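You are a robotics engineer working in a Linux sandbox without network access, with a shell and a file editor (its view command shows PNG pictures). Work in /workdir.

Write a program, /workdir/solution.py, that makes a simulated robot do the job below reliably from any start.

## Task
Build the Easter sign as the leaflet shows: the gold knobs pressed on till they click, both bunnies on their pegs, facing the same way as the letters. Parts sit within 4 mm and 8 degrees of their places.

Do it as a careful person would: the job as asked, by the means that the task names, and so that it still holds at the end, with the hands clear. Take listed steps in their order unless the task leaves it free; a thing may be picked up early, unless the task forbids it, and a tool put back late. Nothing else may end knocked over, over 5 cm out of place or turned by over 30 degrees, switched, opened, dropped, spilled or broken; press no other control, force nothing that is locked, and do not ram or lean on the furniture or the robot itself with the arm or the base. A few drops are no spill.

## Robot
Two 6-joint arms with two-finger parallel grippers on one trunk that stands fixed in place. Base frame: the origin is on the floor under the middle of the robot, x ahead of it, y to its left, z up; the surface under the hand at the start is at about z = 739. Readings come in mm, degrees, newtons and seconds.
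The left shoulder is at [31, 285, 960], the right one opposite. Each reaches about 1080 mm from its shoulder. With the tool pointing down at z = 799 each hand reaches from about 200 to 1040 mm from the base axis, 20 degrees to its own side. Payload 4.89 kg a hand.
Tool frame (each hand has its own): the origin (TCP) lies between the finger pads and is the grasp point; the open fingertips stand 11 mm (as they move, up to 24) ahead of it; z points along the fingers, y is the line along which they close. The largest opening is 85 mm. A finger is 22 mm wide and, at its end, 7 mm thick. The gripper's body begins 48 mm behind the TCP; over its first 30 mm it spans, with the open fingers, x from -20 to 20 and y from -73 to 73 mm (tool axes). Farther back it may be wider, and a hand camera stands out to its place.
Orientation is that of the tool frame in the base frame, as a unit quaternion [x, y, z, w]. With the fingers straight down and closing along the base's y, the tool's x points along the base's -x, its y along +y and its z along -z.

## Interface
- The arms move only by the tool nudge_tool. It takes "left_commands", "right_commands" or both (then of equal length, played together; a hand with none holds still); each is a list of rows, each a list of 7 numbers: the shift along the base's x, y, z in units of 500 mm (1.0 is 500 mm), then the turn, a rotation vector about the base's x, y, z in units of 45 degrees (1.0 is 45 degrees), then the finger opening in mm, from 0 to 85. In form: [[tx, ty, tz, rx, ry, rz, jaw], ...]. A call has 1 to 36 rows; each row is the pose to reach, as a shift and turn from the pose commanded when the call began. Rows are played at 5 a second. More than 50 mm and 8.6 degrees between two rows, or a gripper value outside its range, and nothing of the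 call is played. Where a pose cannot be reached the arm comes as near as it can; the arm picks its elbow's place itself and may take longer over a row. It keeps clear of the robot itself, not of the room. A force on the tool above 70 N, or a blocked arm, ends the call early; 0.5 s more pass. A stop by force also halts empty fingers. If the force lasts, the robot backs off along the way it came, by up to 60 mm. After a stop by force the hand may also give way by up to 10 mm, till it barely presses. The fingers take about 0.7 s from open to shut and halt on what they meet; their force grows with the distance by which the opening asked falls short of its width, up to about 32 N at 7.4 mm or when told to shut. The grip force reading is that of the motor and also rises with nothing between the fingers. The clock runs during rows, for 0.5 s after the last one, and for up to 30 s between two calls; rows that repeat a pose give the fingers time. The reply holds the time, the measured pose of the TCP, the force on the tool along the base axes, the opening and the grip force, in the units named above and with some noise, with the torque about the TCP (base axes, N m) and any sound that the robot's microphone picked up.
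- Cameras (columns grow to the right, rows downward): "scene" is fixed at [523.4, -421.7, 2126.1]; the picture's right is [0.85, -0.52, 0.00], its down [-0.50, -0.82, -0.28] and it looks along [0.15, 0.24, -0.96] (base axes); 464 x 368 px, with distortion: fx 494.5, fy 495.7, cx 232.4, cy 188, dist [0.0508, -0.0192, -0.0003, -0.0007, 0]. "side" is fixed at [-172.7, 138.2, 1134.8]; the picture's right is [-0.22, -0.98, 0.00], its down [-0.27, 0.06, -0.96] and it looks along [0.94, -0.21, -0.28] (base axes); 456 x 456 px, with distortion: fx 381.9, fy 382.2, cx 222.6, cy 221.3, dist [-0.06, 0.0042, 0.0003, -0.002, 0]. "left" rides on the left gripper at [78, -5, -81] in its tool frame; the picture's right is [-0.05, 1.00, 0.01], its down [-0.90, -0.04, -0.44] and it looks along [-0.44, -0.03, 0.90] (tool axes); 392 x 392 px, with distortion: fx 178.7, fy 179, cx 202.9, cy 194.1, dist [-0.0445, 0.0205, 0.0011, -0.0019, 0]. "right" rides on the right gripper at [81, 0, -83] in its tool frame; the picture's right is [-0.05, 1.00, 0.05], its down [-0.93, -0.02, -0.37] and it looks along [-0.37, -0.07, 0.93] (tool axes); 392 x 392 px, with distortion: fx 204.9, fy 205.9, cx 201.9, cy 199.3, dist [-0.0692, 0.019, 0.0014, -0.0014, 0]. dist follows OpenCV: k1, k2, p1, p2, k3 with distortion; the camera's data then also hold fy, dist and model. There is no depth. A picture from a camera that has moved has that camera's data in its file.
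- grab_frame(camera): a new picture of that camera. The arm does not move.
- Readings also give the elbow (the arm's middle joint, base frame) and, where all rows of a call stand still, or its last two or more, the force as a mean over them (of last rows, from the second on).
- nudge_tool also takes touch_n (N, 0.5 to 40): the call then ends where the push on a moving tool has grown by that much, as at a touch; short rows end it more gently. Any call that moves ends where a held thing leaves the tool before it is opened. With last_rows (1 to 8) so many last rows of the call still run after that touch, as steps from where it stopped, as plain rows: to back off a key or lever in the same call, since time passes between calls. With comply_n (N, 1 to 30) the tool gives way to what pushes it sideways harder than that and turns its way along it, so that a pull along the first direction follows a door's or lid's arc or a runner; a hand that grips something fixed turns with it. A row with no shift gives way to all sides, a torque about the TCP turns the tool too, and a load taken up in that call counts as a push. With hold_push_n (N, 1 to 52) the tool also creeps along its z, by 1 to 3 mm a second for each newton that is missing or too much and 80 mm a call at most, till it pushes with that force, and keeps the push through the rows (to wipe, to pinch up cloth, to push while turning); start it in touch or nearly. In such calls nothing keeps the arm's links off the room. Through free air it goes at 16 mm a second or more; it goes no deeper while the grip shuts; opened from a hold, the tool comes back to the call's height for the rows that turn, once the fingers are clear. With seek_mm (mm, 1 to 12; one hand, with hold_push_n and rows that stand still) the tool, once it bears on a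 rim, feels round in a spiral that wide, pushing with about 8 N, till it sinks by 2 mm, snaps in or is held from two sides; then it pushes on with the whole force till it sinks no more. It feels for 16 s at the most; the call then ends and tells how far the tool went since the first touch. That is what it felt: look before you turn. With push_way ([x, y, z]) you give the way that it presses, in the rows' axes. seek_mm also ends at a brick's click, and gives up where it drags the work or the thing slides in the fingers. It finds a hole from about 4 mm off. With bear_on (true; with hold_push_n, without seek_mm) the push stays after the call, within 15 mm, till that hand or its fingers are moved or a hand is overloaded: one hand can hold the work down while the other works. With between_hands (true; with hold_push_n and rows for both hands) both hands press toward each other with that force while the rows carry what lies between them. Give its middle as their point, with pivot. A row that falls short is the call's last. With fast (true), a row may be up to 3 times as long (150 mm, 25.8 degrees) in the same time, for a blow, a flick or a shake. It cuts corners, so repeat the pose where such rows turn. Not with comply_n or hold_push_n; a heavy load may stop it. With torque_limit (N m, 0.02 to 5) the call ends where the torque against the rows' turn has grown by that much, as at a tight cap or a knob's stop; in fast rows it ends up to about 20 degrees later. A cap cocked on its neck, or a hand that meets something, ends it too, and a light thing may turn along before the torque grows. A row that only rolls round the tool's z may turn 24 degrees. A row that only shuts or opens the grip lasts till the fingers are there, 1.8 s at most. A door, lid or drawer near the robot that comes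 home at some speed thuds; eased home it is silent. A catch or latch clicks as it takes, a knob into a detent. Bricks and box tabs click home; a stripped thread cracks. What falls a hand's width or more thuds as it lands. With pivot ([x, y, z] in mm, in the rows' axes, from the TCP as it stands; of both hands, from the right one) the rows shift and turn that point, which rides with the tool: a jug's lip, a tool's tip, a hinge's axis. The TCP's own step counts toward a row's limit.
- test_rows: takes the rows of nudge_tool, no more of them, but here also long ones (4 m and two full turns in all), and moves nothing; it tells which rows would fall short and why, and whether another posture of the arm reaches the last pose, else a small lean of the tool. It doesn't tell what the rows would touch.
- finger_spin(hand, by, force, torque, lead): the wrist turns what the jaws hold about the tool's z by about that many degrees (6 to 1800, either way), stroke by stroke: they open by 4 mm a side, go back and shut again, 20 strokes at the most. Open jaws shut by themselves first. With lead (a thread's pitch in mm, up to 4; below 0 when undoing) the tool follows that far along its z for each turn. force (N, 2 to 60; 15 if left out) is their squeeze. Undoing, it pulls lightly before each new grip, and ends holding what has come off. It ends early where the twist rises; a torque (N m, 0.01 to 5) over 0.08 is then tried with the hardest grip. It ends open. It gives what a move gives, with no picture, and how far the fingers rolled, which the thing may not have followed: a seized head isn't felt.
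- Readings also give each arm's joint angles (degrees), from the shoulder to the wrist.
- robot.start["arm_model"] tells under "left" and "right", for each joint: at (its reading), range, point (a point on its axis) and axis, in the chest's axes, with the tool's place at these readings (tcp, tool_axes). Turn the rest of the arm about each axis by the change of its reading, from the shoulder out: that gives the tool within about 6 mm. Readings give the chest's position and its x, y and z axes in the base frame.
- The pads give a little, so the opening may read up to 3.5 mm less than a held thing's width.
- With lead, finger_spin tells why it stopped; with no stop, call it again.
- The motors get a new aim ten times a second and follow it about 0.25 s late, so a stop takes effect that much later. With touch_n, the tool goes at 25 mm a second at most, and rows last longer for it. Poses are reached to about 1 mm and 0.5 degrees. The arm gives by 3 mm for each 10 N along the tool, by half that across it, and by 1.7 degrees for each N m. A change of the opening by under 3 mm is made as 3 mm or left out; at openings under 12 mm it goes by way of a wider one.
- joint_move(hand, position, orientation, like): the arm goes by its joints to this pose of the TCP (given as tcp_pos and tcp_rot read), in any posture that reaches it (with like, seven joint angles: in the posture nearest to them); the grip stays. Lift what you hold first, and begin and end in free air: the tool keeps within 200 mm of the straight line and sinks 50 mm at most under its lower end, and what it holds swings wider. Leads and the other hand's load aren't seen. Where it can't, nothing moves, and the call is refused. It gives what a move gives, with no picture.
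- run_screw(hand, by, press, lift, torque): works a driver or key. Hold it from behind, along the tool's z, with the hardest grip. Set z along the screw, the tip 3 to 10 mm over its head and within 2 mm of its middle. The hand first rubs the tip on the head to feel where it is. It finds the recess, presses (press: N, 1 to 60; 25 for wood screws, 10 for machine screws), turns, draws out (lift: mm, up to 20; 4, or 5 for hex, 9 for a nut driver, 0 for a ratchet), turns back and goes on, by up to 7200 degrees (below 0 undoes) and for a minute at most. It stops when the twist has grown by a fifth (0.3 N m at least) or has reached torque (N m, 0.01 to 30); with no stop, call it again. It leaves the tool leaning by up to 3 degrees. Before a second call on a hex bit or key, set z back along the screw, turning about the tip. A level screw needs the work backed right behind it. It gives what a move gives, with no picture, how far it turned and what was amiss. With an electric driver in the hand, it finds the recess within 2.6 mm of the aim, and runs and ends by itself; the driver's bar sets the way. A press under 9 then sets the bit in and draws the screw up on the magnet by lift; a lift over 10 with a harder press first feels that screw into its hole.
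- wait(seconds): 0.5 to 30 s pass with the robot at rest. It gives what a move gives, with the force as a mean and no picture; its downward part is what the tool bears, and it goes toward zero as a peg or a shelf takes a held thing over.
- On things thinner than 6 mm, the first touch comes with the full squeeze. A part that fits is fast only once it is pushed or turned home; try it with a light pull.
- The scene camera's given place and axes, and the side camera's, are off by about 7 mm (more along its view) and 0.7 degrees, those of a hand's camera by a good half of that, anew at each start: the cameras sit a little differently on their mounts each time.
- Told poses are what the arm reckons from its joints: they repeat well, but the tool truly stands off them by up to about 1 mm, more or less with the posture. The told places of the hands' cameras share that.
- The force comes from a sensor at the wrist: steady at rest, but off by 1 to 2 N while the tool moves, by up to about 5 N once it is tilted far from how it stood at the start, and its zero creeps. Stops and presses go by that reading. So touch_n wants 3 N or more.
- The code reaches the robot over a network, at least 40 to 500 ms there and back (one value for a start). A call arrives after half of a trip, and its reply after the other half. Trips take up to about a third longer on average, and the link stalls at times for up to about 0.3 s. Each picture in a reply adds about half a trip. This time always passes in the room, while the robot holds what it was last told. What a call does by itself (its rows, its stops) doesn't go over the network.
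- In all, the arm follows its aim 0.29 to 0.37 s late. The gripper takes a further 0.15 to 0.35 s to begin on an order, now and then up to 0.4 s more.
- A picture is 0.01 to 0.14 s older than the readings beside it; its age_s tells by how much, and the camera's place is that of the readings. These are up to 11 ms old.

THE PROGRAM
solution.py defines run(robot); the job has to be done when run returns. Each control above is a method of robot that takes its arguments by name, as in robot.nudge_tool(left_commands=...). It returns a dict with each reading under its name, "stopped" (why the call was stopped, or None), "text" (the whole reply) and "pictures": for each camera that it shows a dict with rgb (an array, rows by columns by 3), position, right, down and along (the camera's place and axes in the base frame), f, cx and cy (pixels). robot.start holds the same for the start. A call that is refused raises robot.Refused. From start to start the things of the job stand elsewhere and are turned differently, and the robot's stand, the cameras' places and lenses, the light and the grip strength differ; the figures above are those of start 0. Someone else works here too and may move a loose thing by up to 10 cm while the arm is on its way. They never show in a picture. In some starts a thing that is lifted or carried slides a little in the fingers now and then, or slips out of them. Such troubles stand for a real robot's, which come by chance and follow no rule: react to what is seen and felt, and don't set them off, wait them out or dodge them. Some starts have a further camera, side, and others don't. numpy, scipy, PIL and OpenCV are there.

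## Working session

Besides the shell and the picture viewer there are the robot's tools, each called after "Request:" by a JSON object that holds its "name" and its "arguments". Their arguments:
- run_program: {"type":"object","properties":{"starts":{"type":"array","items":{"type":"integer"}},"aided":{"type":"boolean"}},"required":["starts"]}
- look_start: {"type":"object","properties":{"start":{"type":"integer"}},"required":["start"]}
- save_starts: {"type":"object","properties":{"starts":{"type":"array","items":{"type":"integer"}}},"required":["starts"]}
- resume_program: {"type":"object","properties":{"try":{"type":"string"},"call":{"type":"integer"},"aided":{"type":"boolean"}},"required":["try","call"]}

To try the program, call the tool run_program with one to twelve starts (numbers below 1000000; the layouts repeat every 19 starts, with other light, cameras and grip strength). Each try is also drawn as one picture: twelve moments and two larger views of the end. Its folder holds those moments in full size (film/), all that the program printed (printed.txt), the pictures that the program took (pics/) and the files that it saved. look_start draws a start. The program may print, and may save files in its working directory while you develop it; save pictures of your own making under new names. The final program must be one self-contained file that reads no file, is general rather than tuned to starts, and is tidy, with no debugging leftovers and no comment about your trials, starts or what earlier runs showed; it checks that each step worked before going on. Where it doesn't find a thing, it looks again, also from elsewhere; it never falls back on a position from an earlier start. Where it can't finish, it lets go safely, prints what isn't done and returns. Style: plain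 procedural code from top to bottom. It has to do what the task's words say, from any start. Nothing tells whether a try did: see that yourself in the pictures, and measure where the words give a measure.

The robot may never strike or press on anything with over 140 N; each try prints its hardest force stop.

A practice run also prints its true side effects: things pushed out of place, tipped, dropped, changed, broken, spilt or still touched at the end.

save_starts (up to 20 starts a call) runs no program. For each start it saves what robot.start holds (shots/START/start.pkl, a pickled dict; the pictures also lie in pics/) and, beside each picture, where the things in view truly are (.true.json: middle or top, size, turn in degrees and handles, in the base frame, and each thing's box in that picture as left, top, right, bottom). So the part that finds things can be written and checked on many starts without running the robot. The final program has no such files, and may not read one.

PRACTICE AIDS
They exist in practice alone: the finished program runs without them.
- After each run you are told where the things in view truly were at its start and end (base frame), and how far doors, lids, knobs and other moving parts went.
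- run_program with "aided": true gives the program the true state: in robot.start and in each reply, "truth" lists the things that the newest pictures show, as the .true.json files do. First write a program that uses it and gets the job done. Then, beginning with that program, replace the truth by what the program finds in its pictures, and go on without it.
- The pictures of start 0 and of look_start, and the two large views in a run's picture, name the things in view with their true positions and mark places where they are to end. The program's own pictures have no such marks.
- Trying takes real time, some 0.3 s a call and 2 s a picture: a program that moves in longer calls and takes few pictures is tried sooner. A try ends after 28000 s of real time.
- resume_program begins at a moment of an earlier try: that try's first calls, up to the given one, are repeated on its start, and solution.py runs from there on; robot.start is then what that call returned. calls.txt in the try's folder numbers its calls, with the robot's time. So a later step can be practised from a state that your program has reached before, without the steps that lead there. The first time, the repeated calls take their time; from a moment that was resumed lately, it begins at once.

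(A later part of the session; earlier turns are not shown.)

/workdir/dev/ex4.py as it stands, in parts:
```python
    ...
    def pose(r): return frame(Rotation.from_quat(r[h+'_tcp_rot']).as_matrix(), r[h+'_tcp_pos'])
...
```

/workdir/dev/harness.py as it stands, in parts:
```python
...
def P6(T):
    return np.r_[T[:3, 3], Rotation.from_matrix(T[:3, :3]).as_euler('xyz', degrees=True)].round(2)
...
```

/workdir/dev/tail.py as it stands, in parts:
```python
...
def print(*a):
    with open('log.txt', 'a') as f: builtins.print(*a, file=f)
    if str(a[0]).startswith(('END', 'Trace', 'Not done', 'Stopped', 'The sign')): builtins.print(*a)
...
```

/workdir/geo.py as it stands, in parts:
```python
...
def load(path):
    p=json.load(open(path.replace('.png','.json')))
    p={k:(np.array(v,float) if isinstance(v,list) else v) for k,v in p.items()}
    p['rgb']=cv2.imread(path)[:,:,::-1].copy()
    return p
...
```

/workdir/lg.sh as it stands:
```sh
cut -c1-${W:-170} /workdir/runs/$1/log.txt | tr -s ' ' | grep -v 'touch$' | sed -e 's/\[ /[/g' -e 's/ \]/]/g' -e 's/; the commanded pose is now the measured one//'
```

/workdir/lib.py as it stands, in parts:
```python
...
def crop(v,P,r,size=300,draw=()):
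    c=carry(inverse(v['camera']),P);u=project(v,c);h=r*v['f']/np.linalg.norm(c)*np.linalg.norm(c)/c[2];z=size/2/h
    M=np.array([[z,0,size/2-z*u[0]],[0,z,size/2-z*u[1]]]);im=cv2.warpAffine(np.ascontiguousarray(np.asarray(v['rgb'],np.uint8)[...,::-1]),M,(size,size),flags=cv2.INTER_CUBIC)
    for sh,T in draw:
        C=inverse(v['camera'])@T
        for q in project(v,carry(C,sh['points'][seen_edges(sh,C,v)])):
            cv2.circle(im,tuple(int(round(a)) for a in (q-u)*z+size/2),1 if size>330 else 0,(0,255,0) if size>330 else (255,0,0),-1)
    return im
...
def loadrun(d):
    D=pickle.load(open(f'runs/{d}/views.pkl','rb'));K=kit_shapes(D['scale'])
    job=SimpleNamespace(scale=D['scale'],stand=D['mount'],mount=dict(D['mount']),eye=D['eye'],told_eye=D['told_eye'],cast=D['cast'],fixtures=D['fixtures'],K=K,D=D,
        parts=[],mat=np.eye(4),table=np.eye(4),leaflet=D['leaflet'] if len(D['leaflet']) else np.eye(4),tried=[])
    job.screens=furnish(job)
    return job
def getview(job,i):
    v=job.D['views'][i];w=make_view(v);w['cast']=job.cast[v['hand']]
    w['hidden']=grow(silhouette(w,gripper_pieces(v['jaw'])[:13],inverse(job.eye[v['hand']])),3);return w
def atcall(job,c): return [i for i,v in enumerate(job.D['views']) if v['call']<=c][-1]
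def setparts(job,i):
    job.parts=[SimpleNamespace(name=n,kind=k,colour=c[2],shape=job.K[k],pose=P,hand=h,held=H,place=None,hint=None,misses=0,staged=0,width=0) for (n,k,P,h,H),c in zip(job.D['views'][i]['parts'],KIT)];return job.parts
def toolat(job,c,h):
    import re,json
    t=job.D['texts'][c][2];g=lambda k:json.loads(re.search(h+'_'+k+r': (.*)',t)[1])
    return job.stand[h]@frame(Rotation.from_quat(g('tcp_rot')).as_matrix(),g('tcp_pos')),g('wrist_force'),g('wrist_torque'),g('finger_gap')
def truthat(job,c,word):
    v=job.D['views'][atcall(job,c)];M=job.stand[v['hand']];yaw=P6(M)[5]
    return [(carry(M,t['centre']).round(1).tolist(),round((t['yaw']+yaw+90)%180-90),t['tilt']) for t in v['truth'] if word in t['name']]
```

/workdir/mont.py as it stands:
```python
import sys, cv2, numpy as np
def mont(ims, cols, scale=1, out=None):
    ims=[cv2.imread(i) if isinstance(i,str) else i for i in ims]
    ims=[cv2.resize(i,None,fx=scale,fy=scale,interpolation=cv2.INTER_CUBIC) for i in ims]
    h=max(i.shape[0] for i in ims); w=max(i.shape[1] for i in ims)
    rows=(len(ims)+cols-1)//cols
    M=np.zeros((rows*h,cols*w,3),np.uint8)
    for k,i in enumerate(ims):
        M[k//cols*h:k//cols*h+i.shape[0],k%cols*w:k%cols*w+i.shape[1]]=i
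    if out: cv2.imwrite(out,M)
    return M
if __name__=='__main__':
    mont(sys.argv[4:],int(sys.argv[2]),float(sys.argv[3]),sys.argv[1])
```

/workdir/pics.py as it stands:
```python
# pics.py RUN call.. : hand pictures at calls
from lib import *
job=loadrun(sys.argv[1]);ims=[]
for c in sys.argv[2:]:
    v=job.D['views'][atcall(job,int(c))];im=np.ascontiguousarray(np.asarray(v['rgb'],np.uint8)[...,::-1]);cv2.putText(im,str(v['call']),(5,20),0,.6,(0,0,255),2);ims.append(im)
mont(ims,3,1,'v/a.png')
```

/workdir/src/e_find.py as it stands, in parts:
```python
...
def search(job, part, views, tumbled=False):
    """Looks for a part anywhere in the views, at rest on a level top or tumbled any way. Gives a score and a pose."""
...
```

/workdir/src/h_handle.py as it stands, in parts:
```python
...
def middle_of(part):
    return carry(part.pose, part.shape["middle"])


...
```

```bash
cd /workdir && cat dev/harness.py dev/tail.py; export OMP_NUM_THREADS=1 OPENBLAS_NUM_THREADS=1; cat > t30.py <<'E'
from lib import *
job=loadrun('017_start43')
setparts(job,atcall(job,97))
for p in job.parts: print(p.name, None if p.pose is None else P6(p.pose))
print(truthat(job,97,'picket'))
for c in range(94,102):
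    T,F,M,g=toolat(job,c,'left') if 'tcp' in job.D['texts'][c][2] else (np.eye(4),0,0,0)
    print(c,job.D['texts'][c][0],P6(T),F,g, [ (k,len(v)) if isinstance(v,list) else (k,v) for k,v in job.D['texts'][c][1].items()])
E
python3 t30.py; ls runs/017_start43 runs/017_start43/film
```

```text
# ---- dev harness
import pickle, time, traceback
np.set_printoptions(precision=2, suppress=True, linewidth=220)
LOG, VIEWS = [], []
class Tap:
    def __init__(s, robot):
        s.r = robot; s.start = robot.start; s.Refused = robot.Refused; s.truth = robot.start.get('truth')
        LOG.append(('start', {}, robot.start))
    def __getattr__(s, name):
        def call(**kw):
            r = getattr(s.r, name)(**kw)
            LOG.append((name, kw, r))
            s.truth = r.get('truth') or s.truth
            extra = [l for l in r['text'].split('\n') if not l.startswith(('left_', 'right_', 'chest', 'time_s', 'taken', 'left joints', 'right joints', 'stops so far', 'hardest'))]
            if extra: print('   #%d' % (len(LOG) - 1), ' | '.join(extra).replace("; the commanded pose now lies on the row's line, as far along as the tool got",'').replace('the force on the tool changed by as much as was asked','touch')[:260])
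            return r
        return call
def P6(T):
    return np.r_[T[:3, 3], Rotation.from_matrix(T[:3, :3]).as_euler('xyz', degrees=True)].round(2)
def slim(view):
    return {k: v for k, v in view.items() if k in ('rgb','position','right','down','along','f','fy','cx','cy','dist','hand','jaw','tool','camera','tag','truth','told_eye')}

_run, _new_job, _photograph = run, new_job, photograph
JOB = []
import builtins
def print(*a):
    with open('log.txt', 'a') as f: builtins.print(*a, file=f)
    if str(a[0]).startswith(('END', 'Trace', 'Not done', 'Stopped', 'The sign')): builtins.print(*a)
def new_job(robot):
    JOB.append(_new_job(robot)); return JOB[0]
def photograph(job, hand):
    v = _photograph(job, hand); s = slim(v); s.update(call=len(LOG) - 1, tag='', truth=job.robot.truth,
        parts=[(p.name, p.kind, p.pose, p.hand, p.held) for p in job.parts]); VIEWS.append(s); return v
def run(robot):
    t0 = time.time()
    try: _run(Tap(robot))
    except Exception: print('Trace', [(f.name, f.lineno) for f in traceback.extract_tb(__import__('sys').exc_info()[2])][2:], traceback.format_exc().splitlines()[-1])
    job = JOB[0]; print('END calls', len(LOG), 'pics', len(VIEWS), 'robot time', job.reply['time_s'], 'real', round(time.time() - t0))
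    pickle.dump(dict(views=VIEWS, mount=job.stand, eye=job.eye, told_eye=job.told_eye, scale=job.scale, cast=job.cast, fixtures=job.fixtures,
        leaflet=job.screens and job.screens[1][1], texts=[(n, {k: v for k, v in kw.items() if 'commands' not in k}, r['text']) for n, kw, r in LOG]), open('views.pkl', 'wb'))
pink E [264.47 -21.4  -25.59  -1.5   -0.69  -1.92]
purple E [ 371.63 -169.99  -25.32   -0.1     0.14  141.55]
green S [258.14  97.2  -15.91 179.96  88.34 -96.82]
blue T [357.84 125.2  -33.61   0.08  -0.39  20.06]
yellow A [301.55 124.73 -27.46 -89.05  -0.98  23.45]
orange R [ 314.27 -155.24  -25.27   -0.1    -0.39 -135.38]
black bunny [ 296.7  -221.52  -25.07    0.53   -0.45  110.37]
knob [  20.79 -220.38  -25.51    0.      0.      0.  ]
knob [ 158.82 -158.4   -26.08    0.      0.      0.  ]
picket [-268.81  -74.53  -24.39    2.67   -0.27   -0.51]
picket [-269.07   14.9   -24.26    2.41   -0.03    0.34]
picket [-268.63   59.81  -25.55    2.59   -0.28    0.43]
picket [-268.91  -30.08  -24.28    2.26   -0.23   -0.04]
picket [-259.99 -139.89  -24.21    3.92   -0.07  168.28]
post [-353.81  -14.83  -24.89   -0.      0.     -5.59]
post [-131.54   36.15  -13.11   -0.      0.     89.09]
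rail [ -11.06 -143.21  -16.67   -2.25   -3.13  173.87]
beige bunny [-244.99 -214.81  -24.49   -0.16   -0.34   43.26]
[([-251.4, 58.3, 33.6], -1, 3), ([-251.7, 13.2, 33.5], -1, 3), ([-252.0, -31.9, 33.5], -1, 3), ([-251.4, -75.9, 33.5], -1, 3), ([-241.8, -135.4, 33.4], -12, 4)]
94 nudge_tool [-338.12  -23.48  106.48 -179.86   14.92  -95.69] [-0.8, 1.1, 0.6] 35.8 []
95 grab_frame [0. 0. 0. 0. 0. 0.] 0 0 [('camera', 'left')]
96 nudge_tool [-337.36  -23.69   35.98 -179.86   14.92  -95.69] [-0.7, 0.7, 0.7] 35.8 [('touch_n', 6)]
97 grab_frame [0. 0. 0. 0. 0. 0.] 0 0 [('camera', 'left')]
98 nudge_tool [-337.27  -23.58   36.08 -179.86   14.92  -95.69] [-0.7, 0.6, 0.8] 16.0 []
99 nudge_tool [-336.47  -24.67   76.48 -179.54   14.59  -95.18] [-1.5, -2.0, -14.2] 16.0 []
100 nudge_tool [148.98  25.9   85.27 179.79  14.86 -90.4 ] [-1.0, 0.8, 0.8] 16.0 []
101 grab_frame [0. 0. 0. 0. 0. 0.] 0 0 [('camera', 'left')]
runs/017_start43:
calls.txt
film
film.png
log.txt
pics
printed.txt
solution.py
views.pkl

runs/017_start43/film:
00_0s.png
01_40s.png
02_78s.png
03_149s.png
04_212s.png
05_311s.png
06_489s.png
07_725s.png
08_993s.png
09_1160s.png
10_1405s.png
11_1630s.png
```

```bash
cd /workdir && export OMP_NUM_THREADS=1 OPENBLAS_NUM_THREADS=1; rm -f v/a.png; python3 pics.py 017_start43 90 92 95 97 101 104; python3 - <<'E'
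import pickle
D=pickle.load(open('/workdir/runs/017_start43/views.pkl','rb'))
for c in (98,99,100): print(c,[l for l in D['texts'][c][2].split('\n') if not l.startswith(('right','chest'))])
E
cat > t31.py <<'E'
import pickle,glob,re,json
for d in sorted(glob.glob('runs/01[3-7]*')):
    try: D=pickle.load(open(d+'/views.pkl','rb'))
    except Exception: continue
    out=[]
    for c,(n,kw,t) in enumerate(D['texts']):
        for h in('left','right'):
            m=re.search(h+r'_wrist_force: (.*)',t)
            if m and json.loads(m[1])[2]<-3: out.append((c,h[0],json.loads(m[1])))
    print(d[5:],out[:6])
E
python3 t31.py
```

```text
98 ['time_s: 213.9', 'left_tcp_pos: [673.4, 219.6, 802.5]', 'left_tcp_rot: [0.079, 0.988, -0.012, 0.129]', 'left_wrist_force: [-0.7, 0.6, 0.8]', 'left_mean force: [-0.73, 0.56, 0.69]', 'left_wrist_torque: [-0.12, -0.12, -0.01]', 'left_finger_gap: 16.0', 'left_gripper_force: 36.5', 'left_joint angles: [5.7, 32.5, 0.0, 109.2, 156.6, 88.9, -3.3]', 'left_elbow: [286.9, 390.1, 1318.0]', "left joints allow a turn about the tool's z of: [170.0, -170.0]"]
99 ['time_s: 216.6', 'left_tcp_pos: [672.3, 218.9, 842.9]', 'left_tcp_rot: [0.075, 0.989, -0.014, 0.126]', 'left_wrist_force: [-1.5, -2.0, -14.2]', 'left_mean force: [-0.98, -2.6, -14.09]', 'left_wrist_torque: [-0.23, 0.07, 0.26]', 'left_finger_gap: 16.0', 'left_gripper_force: 37.2', 'left_joint angles: [5.7, 28.1, 0.0, 108.1, 150.7, 88.8, -2.8]', 'left_elbow: [258.0, 393.1, 1335.1]', "left joints allow a turn about the tool's z of: [170.0, -170.0]"]
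100 ['time_s: 222.7', 'left_tcp_pos: [693.6, -268.7, 852.1]', 'left_tcp_rot: [0.033, 0.991, -0.003, 0.129]', 'left_wrist_force: [-1.0, 0.8, 0.8]', 'left_mean force: [-0.91, 0.7, 0.57]', 'left_wrist_torque: [-0.11, -0.12, -0.03]', 'left_finger_gap: 16.0', 'left_gripper_force: 36.5', 'left_joint angles: [41.5, 68.5, 0.0, 28.7, 109.0, 99.1, 36.7]', 'left_elbow: [350.9, 153.0, 1114.9]', "left joints allow a turn about the tool's z of: [210.0, -130.0]", 'heard: thud, thud, thud, thud']
013_start6 []
014_start0 []
014_start11 []
014_start15 []
014_start2 []
014_start3 []
014_start5 []
014_start6 []
014_start8 []
015_start3 []
016_start45 []
016_start48 []
016_start50 []
016_start54 []
016_start56 []
017_start39 []
017_start43 [(99, 'l', [-1.5, -2.0, -14.2])]
017_start48 []
017_start50 []
017_start51 []
017_start54 []
017_start56 []
```

View /workdir/v/a.png

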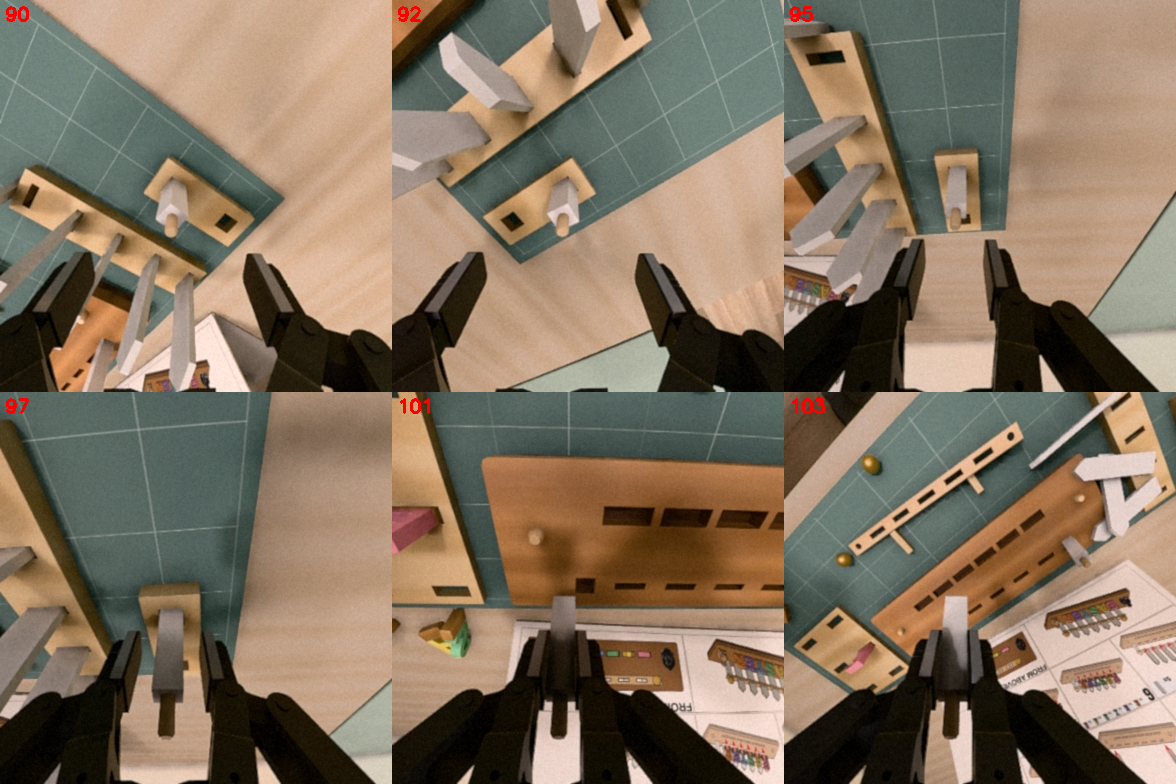

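```bash
cd /workdir && sh lg.sh 017_start50 | awk '/# 2[5-9][0-9]/{f=1} f' | head -70 | cut -c1-170; echo; sh lg.sh 017_start43 | sed -n '90,400p' | grep -v -e '^ search' -e '^ refit' | head -30 | cut -c1-200
```

```text
picket left 18 True [-250.61 -69.52 -22.83 2.44 -0.1 -0.35] # 261
 still picket 1 0.8 [0.2 0.2]
 still picket 1 0.81 [0.3 0.3]
 gap 0.1 [-0.22 0.77 0.23] [0.26 -0.34 -0.01 0. 0.07 -0.25]
 hold 269 [(0.71, [3.2, 0.4, 1.9, 0.0]), (0.71, [3.3, 0.4, 3.0, -0.2])] False
 short 0 [-0.51 0.07 38.66 -0.03 0.02 0.09] [0.5 1.43 1.2]
 firm 38.55835938209171
 refit picket True 0.3 [2.8 0.3]
 search picket 0.75 [44.98 32.04 0.78 1.61 2.54 179.88] 279
 => [2.35 -1.32 13.76 1.61 2.54 179.88] False
 refit picket True 0.76 [0.1 0.1]
picket left 26 True [44.98 32.09 0.68 1.53 2.54 179.83] # 283
 still picket 1 0.68 [0.2 0.7]
 still picket 1 0.83 [0.6 0.3]
 gap 0.1 [-0.53 0.06 -0.05] [-0.79 -0.35 0.88 -0.18 0.04 0.2]
 #289 stopped in row 13 (left hand): the held thing left the tool
Trouble: the picket has slipped
 #293 heard: pop, pop
 #294 heard: thud
 search picket 0.66 [-90.88 105.77 10.5 -132.13 -55.99 -37.77] 300
 refit picket True 0.83 [0.3 0.3]
picket left 20 True [-250.62 -111.34 -22.76 2.44 -0.03 -0.16] # 306
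 still picket 1 0.82 [0.2 0.2]
 still picket 1 0.76 [0.4 0.4]
 gap 0.1 [-0.03 0.7 0.69] [0.2 -0.23 -0.14 -0.17 0.15 -0.04]
 hold 315 [(0.68, [-0.4, 0.5, -0.2, -0.0]), (0.68, [0.2, 0.4, -0.8, 0.2])] False
 short 0 [0.09 0.74 73.68 0.22 0.04 -0.07] [-0.19 1.06 2.2]
 hold 318 [(0.74, [-0.4, 0.5, -0.0, 0.0]), (0.76, [-1.3, 0.5, -0.0, 1.2])] False
 short 0 [-0.64 1.6 71.06 0.24 0.03 -0.07] [-0.19 1.06 1.4]
 hold 321 [(0.73, [-1.9, 0.5, -0.0, 0.0]), (0.76, [-0.8, 0.5, -0.0, 1.0])] False
 short 2 [-2.57 0.67 71.33 0.24 0.04 -0.07] [0.3 0.96 1.7]
 hold 324 [(0.68, [0.1, 0.6, 0.0, 0.0]), (0.69, [0.9, 0.6, 0.0, 0.9])] False
 short 2 [1.38 0.39 71.08 0.28 0.04 -0.1] [-0.25 0.77 1.5]
 hold 327 [(0.68, [0.3, 0.6, 0.0, 0.0]), (0.69, [1.0, 0.5, 0.0, 0.8])] False
 short 1.8 [-0.02 2.79 71.52 0.27 0.04 -0.11] [0.2 0.47 2.1]
 hold 330 [(0.75, [-0.1, 0.5, -0.0, -0.0]), (0.76, [0.6, 0.5, 0.0, 0.9])] False
 short 1.8 [-0.37 -2.67 71.17 -0.2 0.09 -0.19] [-0.1 0.53 1.8]
 hold 333 [(0.45, [2.6, 0.4, 0.0, -0.0]), (0.47, [6.5, 0.4, -0.1, -5.7])] False
 short 4 [-3.69 0.11 71.25 -0.21 0.09 -0.22] [-0.49 0.61 1.8]
 hold 336 [(0.69, [-0.8, 0.5, -0.0, 0.0]), (0.72, [-1.4, 0.5, -0.0, 1.0])] False
 short 4 [3.28 -0.46 71.78 -0.16 0.09 -0.22] [-0.39 0.59 1.8]
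 hold 339 [(0.72, [-0.2, 0.5, -0.0, 0.0]), (0.74, [-1.0, 0.5, -0.0, 1.0])] False
 hold 341 [(0.79, [-0.0, 0.4, -0.0, -0.0]), (0.82, [0.3, 0.4, -1.4, 0.5])] False
Trouble: the picket didn't go in
 refit picket True 0.72 [1.7 0.9]
picket right 22 True [0.16 -185.87 -23.58 0. -0. 178.97] # 350
 still picket 1 0.78 [0.7 0.3]
 still picket 1 0.85 [0.8 0.5]
 gap 0.1 [0.04 0.4 0.56] [-0.66 -0.1 0.87 -0.29 0.17 0.01]
 #357 heard: thud | stopped in row 7 (right hand): the held thing left the tool
Trouble: the right hand was held up: stopped in row 7 (right hand): the held thing left the tool
 #366 heard: thud
 search picket 0.67 [49.82 -98.09 3.6 -89.59 2.66 1.64] 368
 refit picket True 0.69 [2.4 5.4]
picket right 193 False [48.73 -96. 3.98 -89.72 -2.77 1.59] # 372
 still picket 1 0.77 [1.4 0.3]
 still picket 1 0.78 [1.5 0.4]
 gap -0.2 [-0.73 -0.09 -0.3] [-0.57 -0.94 0.57 -0.17 0.21 -0.03]
 hold 380 [(0.62, [0.2, 0.2, 0.2, -0.0]), (0.6, [-0.2, 0.2, 0.6, -0.5])] False
 refit picket True 0.66 [2.8 0.5]
picket right 131 True [26.29 -140.12 -20.32 90. 0. -29.71] # 390
 still picket 1 0.85 [1.4 0.1]
 still picket 1 0.89 [0.6 0.8]
 gap -0.2 [-0.11 -0.05 0.28] [0.13 0.01 -0.19 -0.19 -0.16 0.08]
 hold 398 [(0.79, [0.6, -0.1, 0.3, 0.0]), (0.78, [0.3, -0.1, 0.6, 0.3])] False
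 short 0 [0.29 0.39 0.1 0.03 -0.16 0.11] [-0.63 0.43 2.]
 refit picket True 0.63 [0.9 0.5]
 => [0.59 -0.24 0.64 -0. 0. -0.38] True
 refit picket True 0.81 [39.6 21.9]
 refit picket True 0.79 [4.6 0.7]

Not done: picket, picket, picket, picket, picket, pink E, yellow A, green S, blue T, purple E, orange R, black bunny, beige bunny
END calls 553 pics 234 robot time 1629.7 real 2735
```

```bash
cd /workdir && export OMP_NUM_THREADS=1 OPENBLAS_NUM_THREADS=1; rm -f v/a.png; cat > calls.py <<'E'
# calls.py RUN hand from to
from lib import *
import re
job=loadrun(sys.argv[1])
for c in range(int(sys.argv[3]),int(sys.argv[4])+1):
    n,kw,t=job.D['texts'][c]
    if 'tcp' in t:
        T,F,M,g=toolat(job,c,sys.argv[2]);print(c,P6(T).round(1),F,g,kw,re.findall(r'heard.*|stopped.*',t))
E
python3 calls.py 017_start50 left 266 272;python3 calls.py 017_start50 left 284 297; python3 pics.py 017_start50 265 269 287 298 315 318; python3 - <<'E'
from lib import *
job=loadrun('017_start50')
for c in (265,269,287,298,315): print(c,truthat(job,c,'picket'),truthat(job,c,'rail'),truthat(job,c,'post'))
E
```

```text
266 [-250.7  -73.7   75.8  177.6    0.1  180. ] [2.0, 0.6, 0.8] 5.7 {} []
267 [-250.4  -73.3  115.6  177.8    0.   179.5] [0.8, -0.2, -0.7] 5.7 {} []
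268 [  42.4   33.6  181.1 -179.7   -0.1 -179.9] [1.0, 0.4, 0.5] 5.7 {} []
270 [  45.4   34.   126.3 -179.9   -0.1 -179.9] [1.5, -0.2, 1.2] 5.7 {'touch_n': 7} ["stopped in row 24 (left hand): the force on the tool changed by as much as was asked; the commanded pose now lies on the row's line, as far along as the tool got"]
271 [  45.8   34.6  126.2 -179.7   -0.1 -179.9] [1.0, 0.3, 1.6] 5.7 {'touch_n': 15} ["stopped in row 6 (left hand): the force on the tool changed by as much as was asked; the commanded pose now lies on the row's line, as far along as the tool got"]
272 [  45.5   33.6  126.3 -179.8   -0.2 -179.9] [1.2, 0.5, 0.2] 25.8 {} []
284 [  38.1   34.6  154.4 -178.5   17.4 -179.5] [0.4, -0.3, 0.1] 25.8 {} []
286 [  38.3   34.8   97.8 -178.5   17.4  180. ] [0.5, 0.4, 0.0] 25.8 {'touch_n': 6} []
288 [  38.3   34.9   98.  -178.6   17.4  180. ] [0.6, 0.4, -0.2] 5.7 {} []
289 [  38.    35.3  169.1 -178.6   17.4  180. ] [1.1, 0.2, -0.4] 0.0 {} ['stopped in row 13 (left hand): the held thing left the tool; the commanded pose is now the measured one']
290 [  38.    35.3  169.2 -178.6   17.4  180. ] [0.7, 0.4, -0.3] 0.0 {} []
291 [  38.    35.3  169.2 -178.6   17.4  180. ] [0.6, 0.4, -0.3] 0.0 {} []
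292 [-318.7 -327.9  356.  -180.    -0.1 -101.8] [1.6, -0.1, -0.3] 0.0 {} []
293 [-318.6 -328.1  356.  -180.    -0.1 -101.8] [1.2, 0.2, -0.4] 0.0 {} ['heard: pop, pop']
294 [-318.7 -328.   356.  -180.    -0.1 -101.8] [1.8, 0.0, -0.2] 0.0 {} ['heard: thud']
296 [-318.7 -328.   356.  -180.    -0.1 -101.8] [1.4, 0.2, 0.2] 0.0 {} []
265 [([-42.0, 33.2, 43.0], 0, 0), ([-84.8, 33.7, 43.1], 0, 0), ([0.9, 33.6, 43.0], 0, 0), ([-250.1, -71.5, 31.3], 0, 3), ([-249.4, -113.4, 31.2], 0, 3)] [([0.9, 33.6, 55.0], 0, 0)] [([-121.5, 34.0, 28.2], -90, 0), ([123.5, 34.2, 27.8], 0, 0)]
269 [([-42.0, 33.2, 43.0], 0, 0), ([-84.8, 33.7, 43.1], 0, 0), ([0.9, 33.6, 43.0], 0, 0), ([43.8, 33.0, 109.9], 0, 0), ([-249.4, -113.4, 31.2], 0, 3)] [([0.9, 33.6, 55.0], 0, 0)] [([-121.5, 34.0, 28.2], -90, 0), ([123.5, 34.2, 27.8], 0, 0)]
287 [([-42.0, 33.2, 43.0], 0, 0), ([-84.8, 33.7, 43.1], 0, 0), ([0.9, 33.6, 43.0], 0, 0), ([43.9, 34.1, 54.9], 0, 3), ([-249.4, -113.4, 31.2], 0, 3)] [([1.9, 33.4, 55.0], 0, 0)] [([-121.5, 34.0, 28.2], 90, 0), ([123.5, 34.2, 27.8], 0, 0)]
298 [([-42.2, 39.6, 42.5], -1, 6), ([-85.2, 39.2, 42.5], -1, 6), ([0.5, 39.0, 42.5], -1, 6), ([43.5, 39.4, 54.5], 2, 21), ([-249.9, -112.9, 31.3], -1, 3)] [([0.8, 40.0, 56.5], -1, 9)] [([-122.2, 37.6, 28.5], -90, 5), ([122.7, 37.6, 28.5], 0, 5)]
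315 [([-41.8, 39.2, 42.1], 0, 6), ([-84.8, 38.8, 42.1], 0, 6), ([0.9, 38.7, 42.0], 0, 6), ([43.9, 39.2, 53.9], 2, 21), ([43.0, 34.2, 136.9], 0, 0)] [([1.1, 39.7, 56.0], 0, 9)] [([-121.9, 37.2, 28.2], -90, 5), ([123.1, 37.4, 27.8], 0, 5)]
```

View /workdir/v/a.png

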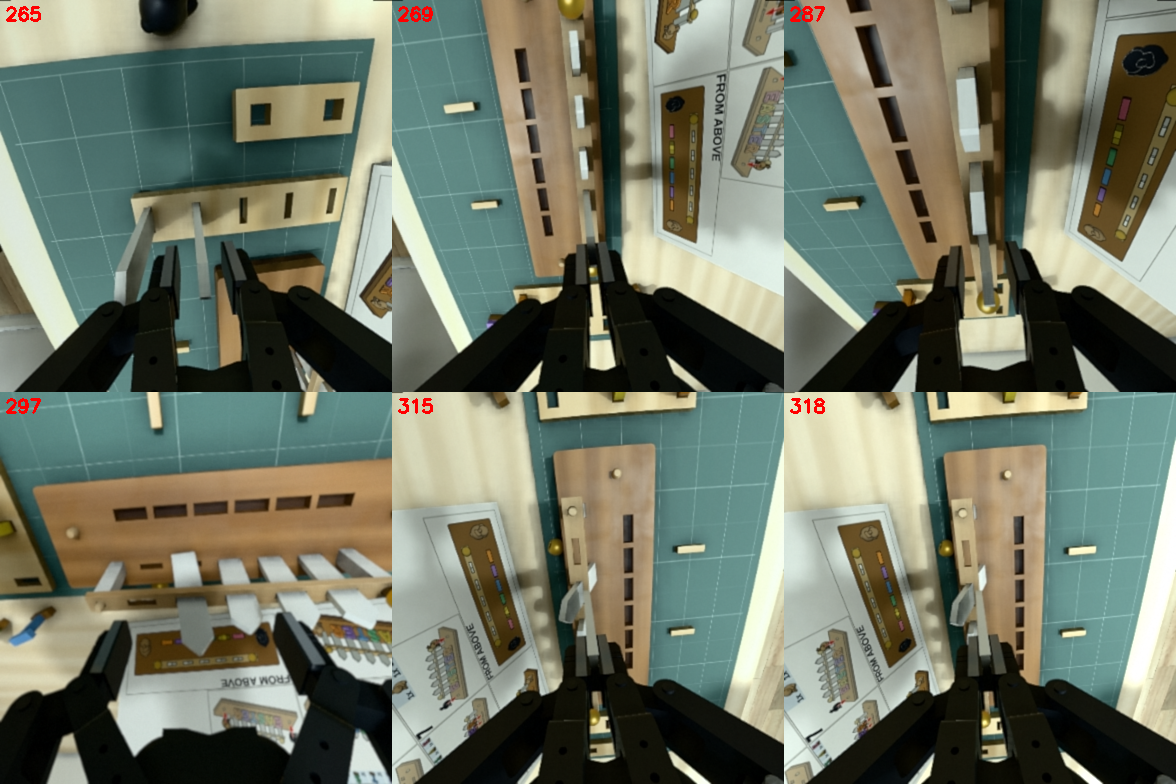

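```bash
cd /workdir && export OMP_NUM_THREADS=1 OPENBLAS_NUM_THREADS=1; rm -f v/a.png; python3 calls.py 017_start50 right 292 300; sh lg.sh 017_start50 | awk '/# 390/{f=1} f' | sed -n '9,40p' | cut -c1-150; python3 - <<'E'
from lib import *
job=loadrun('017_start50')
ims=[]
i=atcall(job,302);setparts(job,i)
p=[p for p in job.parts if p.kind=='picket' and p.pose[1,3]>80][0]
for c in (295,297,299,300):
    v=getview(job,atcall(job,c));ims.append(crop(v,middle_of(p),130,380,[(p.shape,p.pose)]))
mont(ims,4,1,'v/a.png')
E
```

```text
292 [ 345.3 -463.7  354.8  179.7   -0.2 -101.2] [-0.1, -0.4, 0.2] 41.0 {} []
293 [  33.    34.5  110.8  179.4   -0.2 -170.2] [1.7, -5.2, 5.0] 44.8 {} ['heard: pop, pop']
294 [  32.7   34.6  110.8  179.3   -0.1 -170.4] [0.7, 0.3, 0.4] 85.1 {} ['heard: thud']
296 [  35.9   20.3  127.3 -179.9   -0.   -89.8] [0.2, -0.3, -0.2] 85.1 {} []
298 [  42.    33.8  108.  -180.    -0.2   -9.8] [-0.1, 0.3, 0.4] 85.1 {} []
300 [ 345.7 -464.1  354.5  179.7    0.1 -101.2] [0.0, 0.1, -0.3] 85.1 {} []
 refit picket True 0.81 [39.6 21.9]
 refit picket True 0.79 [4.6 0.7]
Trouble: no way to grasp the picket
 refit picket True 0.82 [2.1 2.4]
Trouble: no way to grasp the picket
 refit picket True 0.82 [0.8 0.5]
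Trouble: no way to grasp the picket
 refit picket True 0.82 [1.9 0.2]
Trouble: no way to grasp the picket
 refit picket True 0.82 [2.2 0.2]
Trouble: no way to grasp the picket
 refit picket True 0.83 [2.7 0.5]
Trouble: no way to grasp the picket
 refit picket True 0.82 [3.4 0.2]
Trouble: no way to grasp the picket
 refit picket True 0.82 [2. 0.]
Trouble: no way to grasp the picket
 refit picket True 0.81 [1.9 0.2]
Trouble: no way to grasp the picket
Not done: picket, pink E, yellow A, green S, blue T, purple E, orange R, black bunny, beige bunny
END calls 450 pics 151 robot time 1296.3 real 1336Traceback (most recent call last):
  File "<stdin>", line 5, in <module>
TypeError: 'NoneType' object is not subscriptable
```

View /workdir/v/a.png

```text
The path /workdir/v/a.png does not exist. Please provide a valid path.
```

```bash
cd /workdir && cat src/c_vision.py
```

```text
# ---------------------------------------------------------------- pictures and edge fitting

OPPONENT = np.array([[0.35, 0.35, 0.35], [1, -1, 0], [0.55, 0.55, -1.1]], np.float32)


def make_view(picture):
    view = dict(picture)
    axes = np.c_[picture["right"], picture["down"], picture["along"]]
    view["told"] = frame(Rotation.from_matrix(axes).as_matrix(), picture["position"])
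    view["smooth"] = cv2.GaussianBlur(np.asarray(picture["rgb"], np.float32), (0, 0), 0.6)
    view["image"] = view["smooth"] @ OPPONENT.T
    view["hidden"] = np.zeros(view["image"].shape[:2], np.uint8)
    return view


def project(view, points):
    """Pixels of points given in the camera's frame."""
    k1, k2, p1, p2, k3 = view.get("dist", np.zeros(5))
    z = np.maximum(points[..., 2], 1.0)
    x, y = points[..., 0] / z, points[..., 1] / z
    r = np.minimum(x * x + y * y, 2.5)
    gain = 1 + r * (k1 + r * (k2 + r * k3)) + 2 * np.clip(p1 * y + p2 * x, -0.01, 0.01)
    return np.stack([view["f"] * (x * gain + p2 * r) + view["cx"],
                     view.get("fy", view["f"]) * (y * gain + p1 * r) + view["cy"]], -1)


def read(image, pixels, method=cv2.INTER_LINEAR, outside=0):
    return cv2.remap(image, pixels.astype(np.float32), None, method, borderValue=outside)


def silhouette(view, pieces, pose, size=None, corner=(0, 0), zoom=1.0):
    mask = np.zeros(size or view["hidden"].shape, np.uint8)
    for piece in pieces:
        points = carry(pose, piece)
        if points[:, 2].max() > 10:
            pixels = np.clip((project(view, points) - corner) * zoom, -30000, 30000)
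            cv2.fillConvexPoly(mask, cv2.convexHull(np.round(pixels * 8).astype(np.int32)), 1, shift=3)
    return mask


def grow(mask, by):
    disc = cv2.getStructuringElement(cv2.MORPH_ELLIPSE, (2 * abs(by) + 1,) * 2)
    return (cv2.dilate if by > 0 else cv2.erode)(mask, disc)


def seen_edges(shape, pose, view):
    """Indices of the shape's edge points that show in the view; pose takes the shape to the camera."""
    sight = inverse(pose)[:3, 3] - shape["points"]
    left, right = ((unit(sight) * shape[side]).sum(1) for side in ("left", "right"))
    sharp = ((shape["left"] * shape["right"]).sum(1) < 0.6) | (shape["owner"] < 0)
    index = np.flatnonzero((left * right < 0) | (sharp & (np.minimum(left, right) > 0.25)))
    points = carry(pose, shape["points"][index])
    pixels = project(view, points)
    limit = np.array(view["hidden"].shape[::-1]) - 7
    inside = (points[:, 2] > 20) & (pixels.min(1) > 6) & (pixels < limit).all(1)
    index, pixels = index[inside], np.round(pixels[inside]).astype(int)
    index = index[view["hidden"][pixels[:, 1], pixels[:, 0]] == 0]
    index = index[~blocked(shape, shape["points"][index], sight[index])]
    for other, place in view.get("screens", ()):
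        into = inverse(place) @ view["camera"]
        points = carry(into @ pose, shape["points"][index])
        ways = into[:3, 3] - points
        if len(index) and np.linalg.norm(np.cross(unit(ways), into[:3, 3] - other["middle"]), axis=1).min() < other["radius"]:
            index = index[~blocked(other, points, ways)]
    return index


def match_edges(shape, pose, view, reach):
    """For each edge point in view, the likeliest edge of the picture within about reach pixels."""
    index = seen_edges(shape, pose, view)
    if len(index) < 3:
        return None
    points = shape["points"][index]
    pixels = project(view, carry(pose, points))
    along = project(view, carry(pose, points + shape["along"][index] * shape["length"][index, None])) - pixels
    span = np.minimum(np.linalg.norm(along, axis=1), 4) / 3
    along = unit(along)
    normal = np.c_[-along[:, 1], along[:, 0]]
    offsets = np.arange(-np.ceil(2 * reach + 2), np.ceil(2 * reach + 2) + 0.1, 0.5)
    line = pixels[:, None] + offsets[:, None] * normal[:, None]
    before, middle, after = (read(view["image"], line + k * along[:, None], cv2.INTER_CUBIC) for k in (-1, 0, 1))
    profile = (before + middle + after) / 3
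    slope = np.linalg.norm(profile[:, 2:] - profile[:, :-2], axis=2)
    askew = np.linalg.norm(after - before, axis=2)[:, 2:-2] / 2
    peak, offsets = slope[:, 1:-1], offsets[2:-2]
    clarity = peak ** 2 / (peak ** 2 + 16 + 2 * askew ** 2) * (peak >= slope[:, :-2]) * (peak > slope[:, 2:])
    best = (clarity * np.sqrt(peak) * np.exp(-0.5 * (offsets / reach) ** 2)).argmax(1)
    row = np.arange(len(best))
    a, b, c = (slope[row, best + k] for k in range(3))
    offset = offsets[best] + 0.25 * np.clip((c - a) / np.maximum(2 * b - a - c, 1e-6), -1, 1)
    return {"view": view, "points": points, "normal": normal, "span": span, "weight": span * clarity[row, best],
            "offset": offset, "goal": (pixels * normal).sum(1) + offset}


def adjust(terms, values, prior, spread, reach, rounds=2):
    """Robust least squares; each term is matched edges and the pose that the values give their shape."""
    values, spread = np.array(values, float), np.array(spread, float)
    free = np.flatnonzero(spread)
    for _ in range(rounds):
        stiffness = np.diag(spread[free] ** -2.0)
        pull = stiffness @ (prior - values)[free]
        trials = [values] + list(values + 1e-3 * np.eye(len(values))[free])
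        for edges, pose_of in terms:
            if edges:
                pixels = project(edges["view"], np.array([carry(pose_of(x), edges["points"]) for x in trials]))
                miss = edges["goal"] - (pixels * edges["normal"]).sum(2)
                slope = (miss[0] - miss[1:]) * 1e3
                weighted = slope * 4 * edges["weight"] / (1 + (miss[0] / (0.6 * reach)) ** 2)
                stiffness += weighted @ slope.T
                pull += weighted @ miss[0]
        values[free] += np.linalg.solve(stiffness, pull)
    return values


def fit(shape, pose, views, spread, reaches=(3, 2, 1.5, 1, 1), about=None):
    """Moves a shape onto the views' edges. spread tells how far it may shift and turn in the frame about."""
    about = shift(*carry(pose, shape["middle"])) if about is None else about
    rest = inverse(about) @ pose
    values = np.zeros(6)
    for reach in reaches:
        terms = []
        for view in views:
            def pose_of(x, camera=inverse(view["camera"]) @ about):
                return camera @ twist(x) @ rest
            terms.append((match_edges(shape, pose_of(values), view, reach), pose_of))
        values = adjust(terms, values, np.zeros(6), spread, reach)
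    return about @ twist(values) @ rest


def edge_support(shape, pose, views, slack=0.8):
    """How much of the shape's edges the views bear out, and how much of them they should show."""
    borne, length = 0.0, 0.0
    for view in views:
        edges = match_edges(shape, inverse(view["camera"]) @ pose, view, slack)
        if edges:
            borne += edges["weight"] @ np.exp(-0.5 * (edges["offset"] / slack) ** 2)
            length += edges["span"].sum()
    return borne, length


def edge_score(shape, pose, views):
    borne, length = edge_support(shape, pose, views)
    return borne / (length + 3)


def spot_base(view, guess, extent, grain, yaws, scales):
    """Matches the base's outline and slots against a plan of the view. Gives a score, the pose and the size."""
    line = np.arange(-extent, extent + 0.1, grain)
    plan = np.dstack([*np.meshgrid(line, line), np.zeros((len(line),) * 2)])
    rgb = read(view["smooth"], project(view, carry(inverse(view["told"]) @ guess, plan)))
    warmth = (rgb[..., 0] - rgb[..., 1]) / (rgb[..., 0] + rgb[..., 1] + 30)
    lit = grow(grow(rgb[..., 0], int(11 / grain)), -int(11 / grain))
    hollow = (lit - rgb[..., 0]) / (lit + 30)
    half = int(240 / grain)
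    best = (-np.inf, guess, 1.0)
    for yaw, scale in itertools.product(yaws, scales):
        def draw(outlines):
            canvas = np.zeros((2 * half + 1,) * 2, np.uint8)
            corners = [carry(turn(z=yaw), outline)[:, :2] * scale / grain + half for outline in outlines]
            cv2.fillPoly(canvas, [np.round(c * 8).astype(np.int32) for c in corners], 1, shift=3)
            return canvas.astype(np.float32) / canvas.sum(dtype=np.float32)
        plate = draw([rectangle(0, 0, 396, 116, 0)])
        border = draw([rectangle(0, 0, 404, 124, 0), rectangle(0, -8, 434, 166, 0)])
        outline = cv2.matchTemplate(warmth, plate - border, cv2.TM_CCORR)
        slots = cv2.matchTemplate(hollow, draw(BASE_RIMS) - plate, cv2.TM_CCORR)
        _, score, _, at = cv2.minMaxLoc(np.maximum(outline, 0) * np.maximum(slots + 0.05, 0))
        if score > best[0]:
            best = (score, guess @ shift(*((np.array(at) + half) * grain - extent)) @ turn(z=yaw), scale)
    return best
```

```bash
cd /workdir && export OMP_NUM_THREADS=1 OPENBLAS_NUM_THREADS=1; rm -f v/a.png; python3 - <<'E'
from lib import *
job=loadrun('017_start50')
ims=[]
for at,cs in((306,(295,297,299)),(449,(443,445,447))):
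    setparts(job,atcall(job,at))
    for p in job.parts:
        if p.kind=='picket': print(P6(p.pose))
    p=max([p for p in job.parts if p.kind=='picket'],key=lambda p:p.pose[1,3])
    for c in cs:
        v=getview(job,atcall(job,c));ims.append(crop(v,middle_of(p),130,380,[(p.shape,p.pose)]))
mont(ims,3,1,'v/a.png')
E
```

```text
[-250.87 -111.23  -22.97    2.5     0.09   -0.46]
[ -90.88  105.77   10.5  -132.13  -55.99  -37.77]
[ -0.04  32.81 -12.1   -0.     0.     0.13]
[-42.99  33.09 -12.01   0.     0.     0.16]
[-85.79  33.06 -12.12   0.     0.    -0.28]
[ 85.85  33.12 -12.34  -0.     0.    -0.38]
[-80.93 125.85 -28.78 -90.4  -65.87 -85.85]
[ -0.04  32.81 -12.1   -0.     0.     0.13]
[-42.99  33.09 -12.01   0.     0.     0.16]
[-85.79  33.06 -12.12   0.     0.    -0.28]
```

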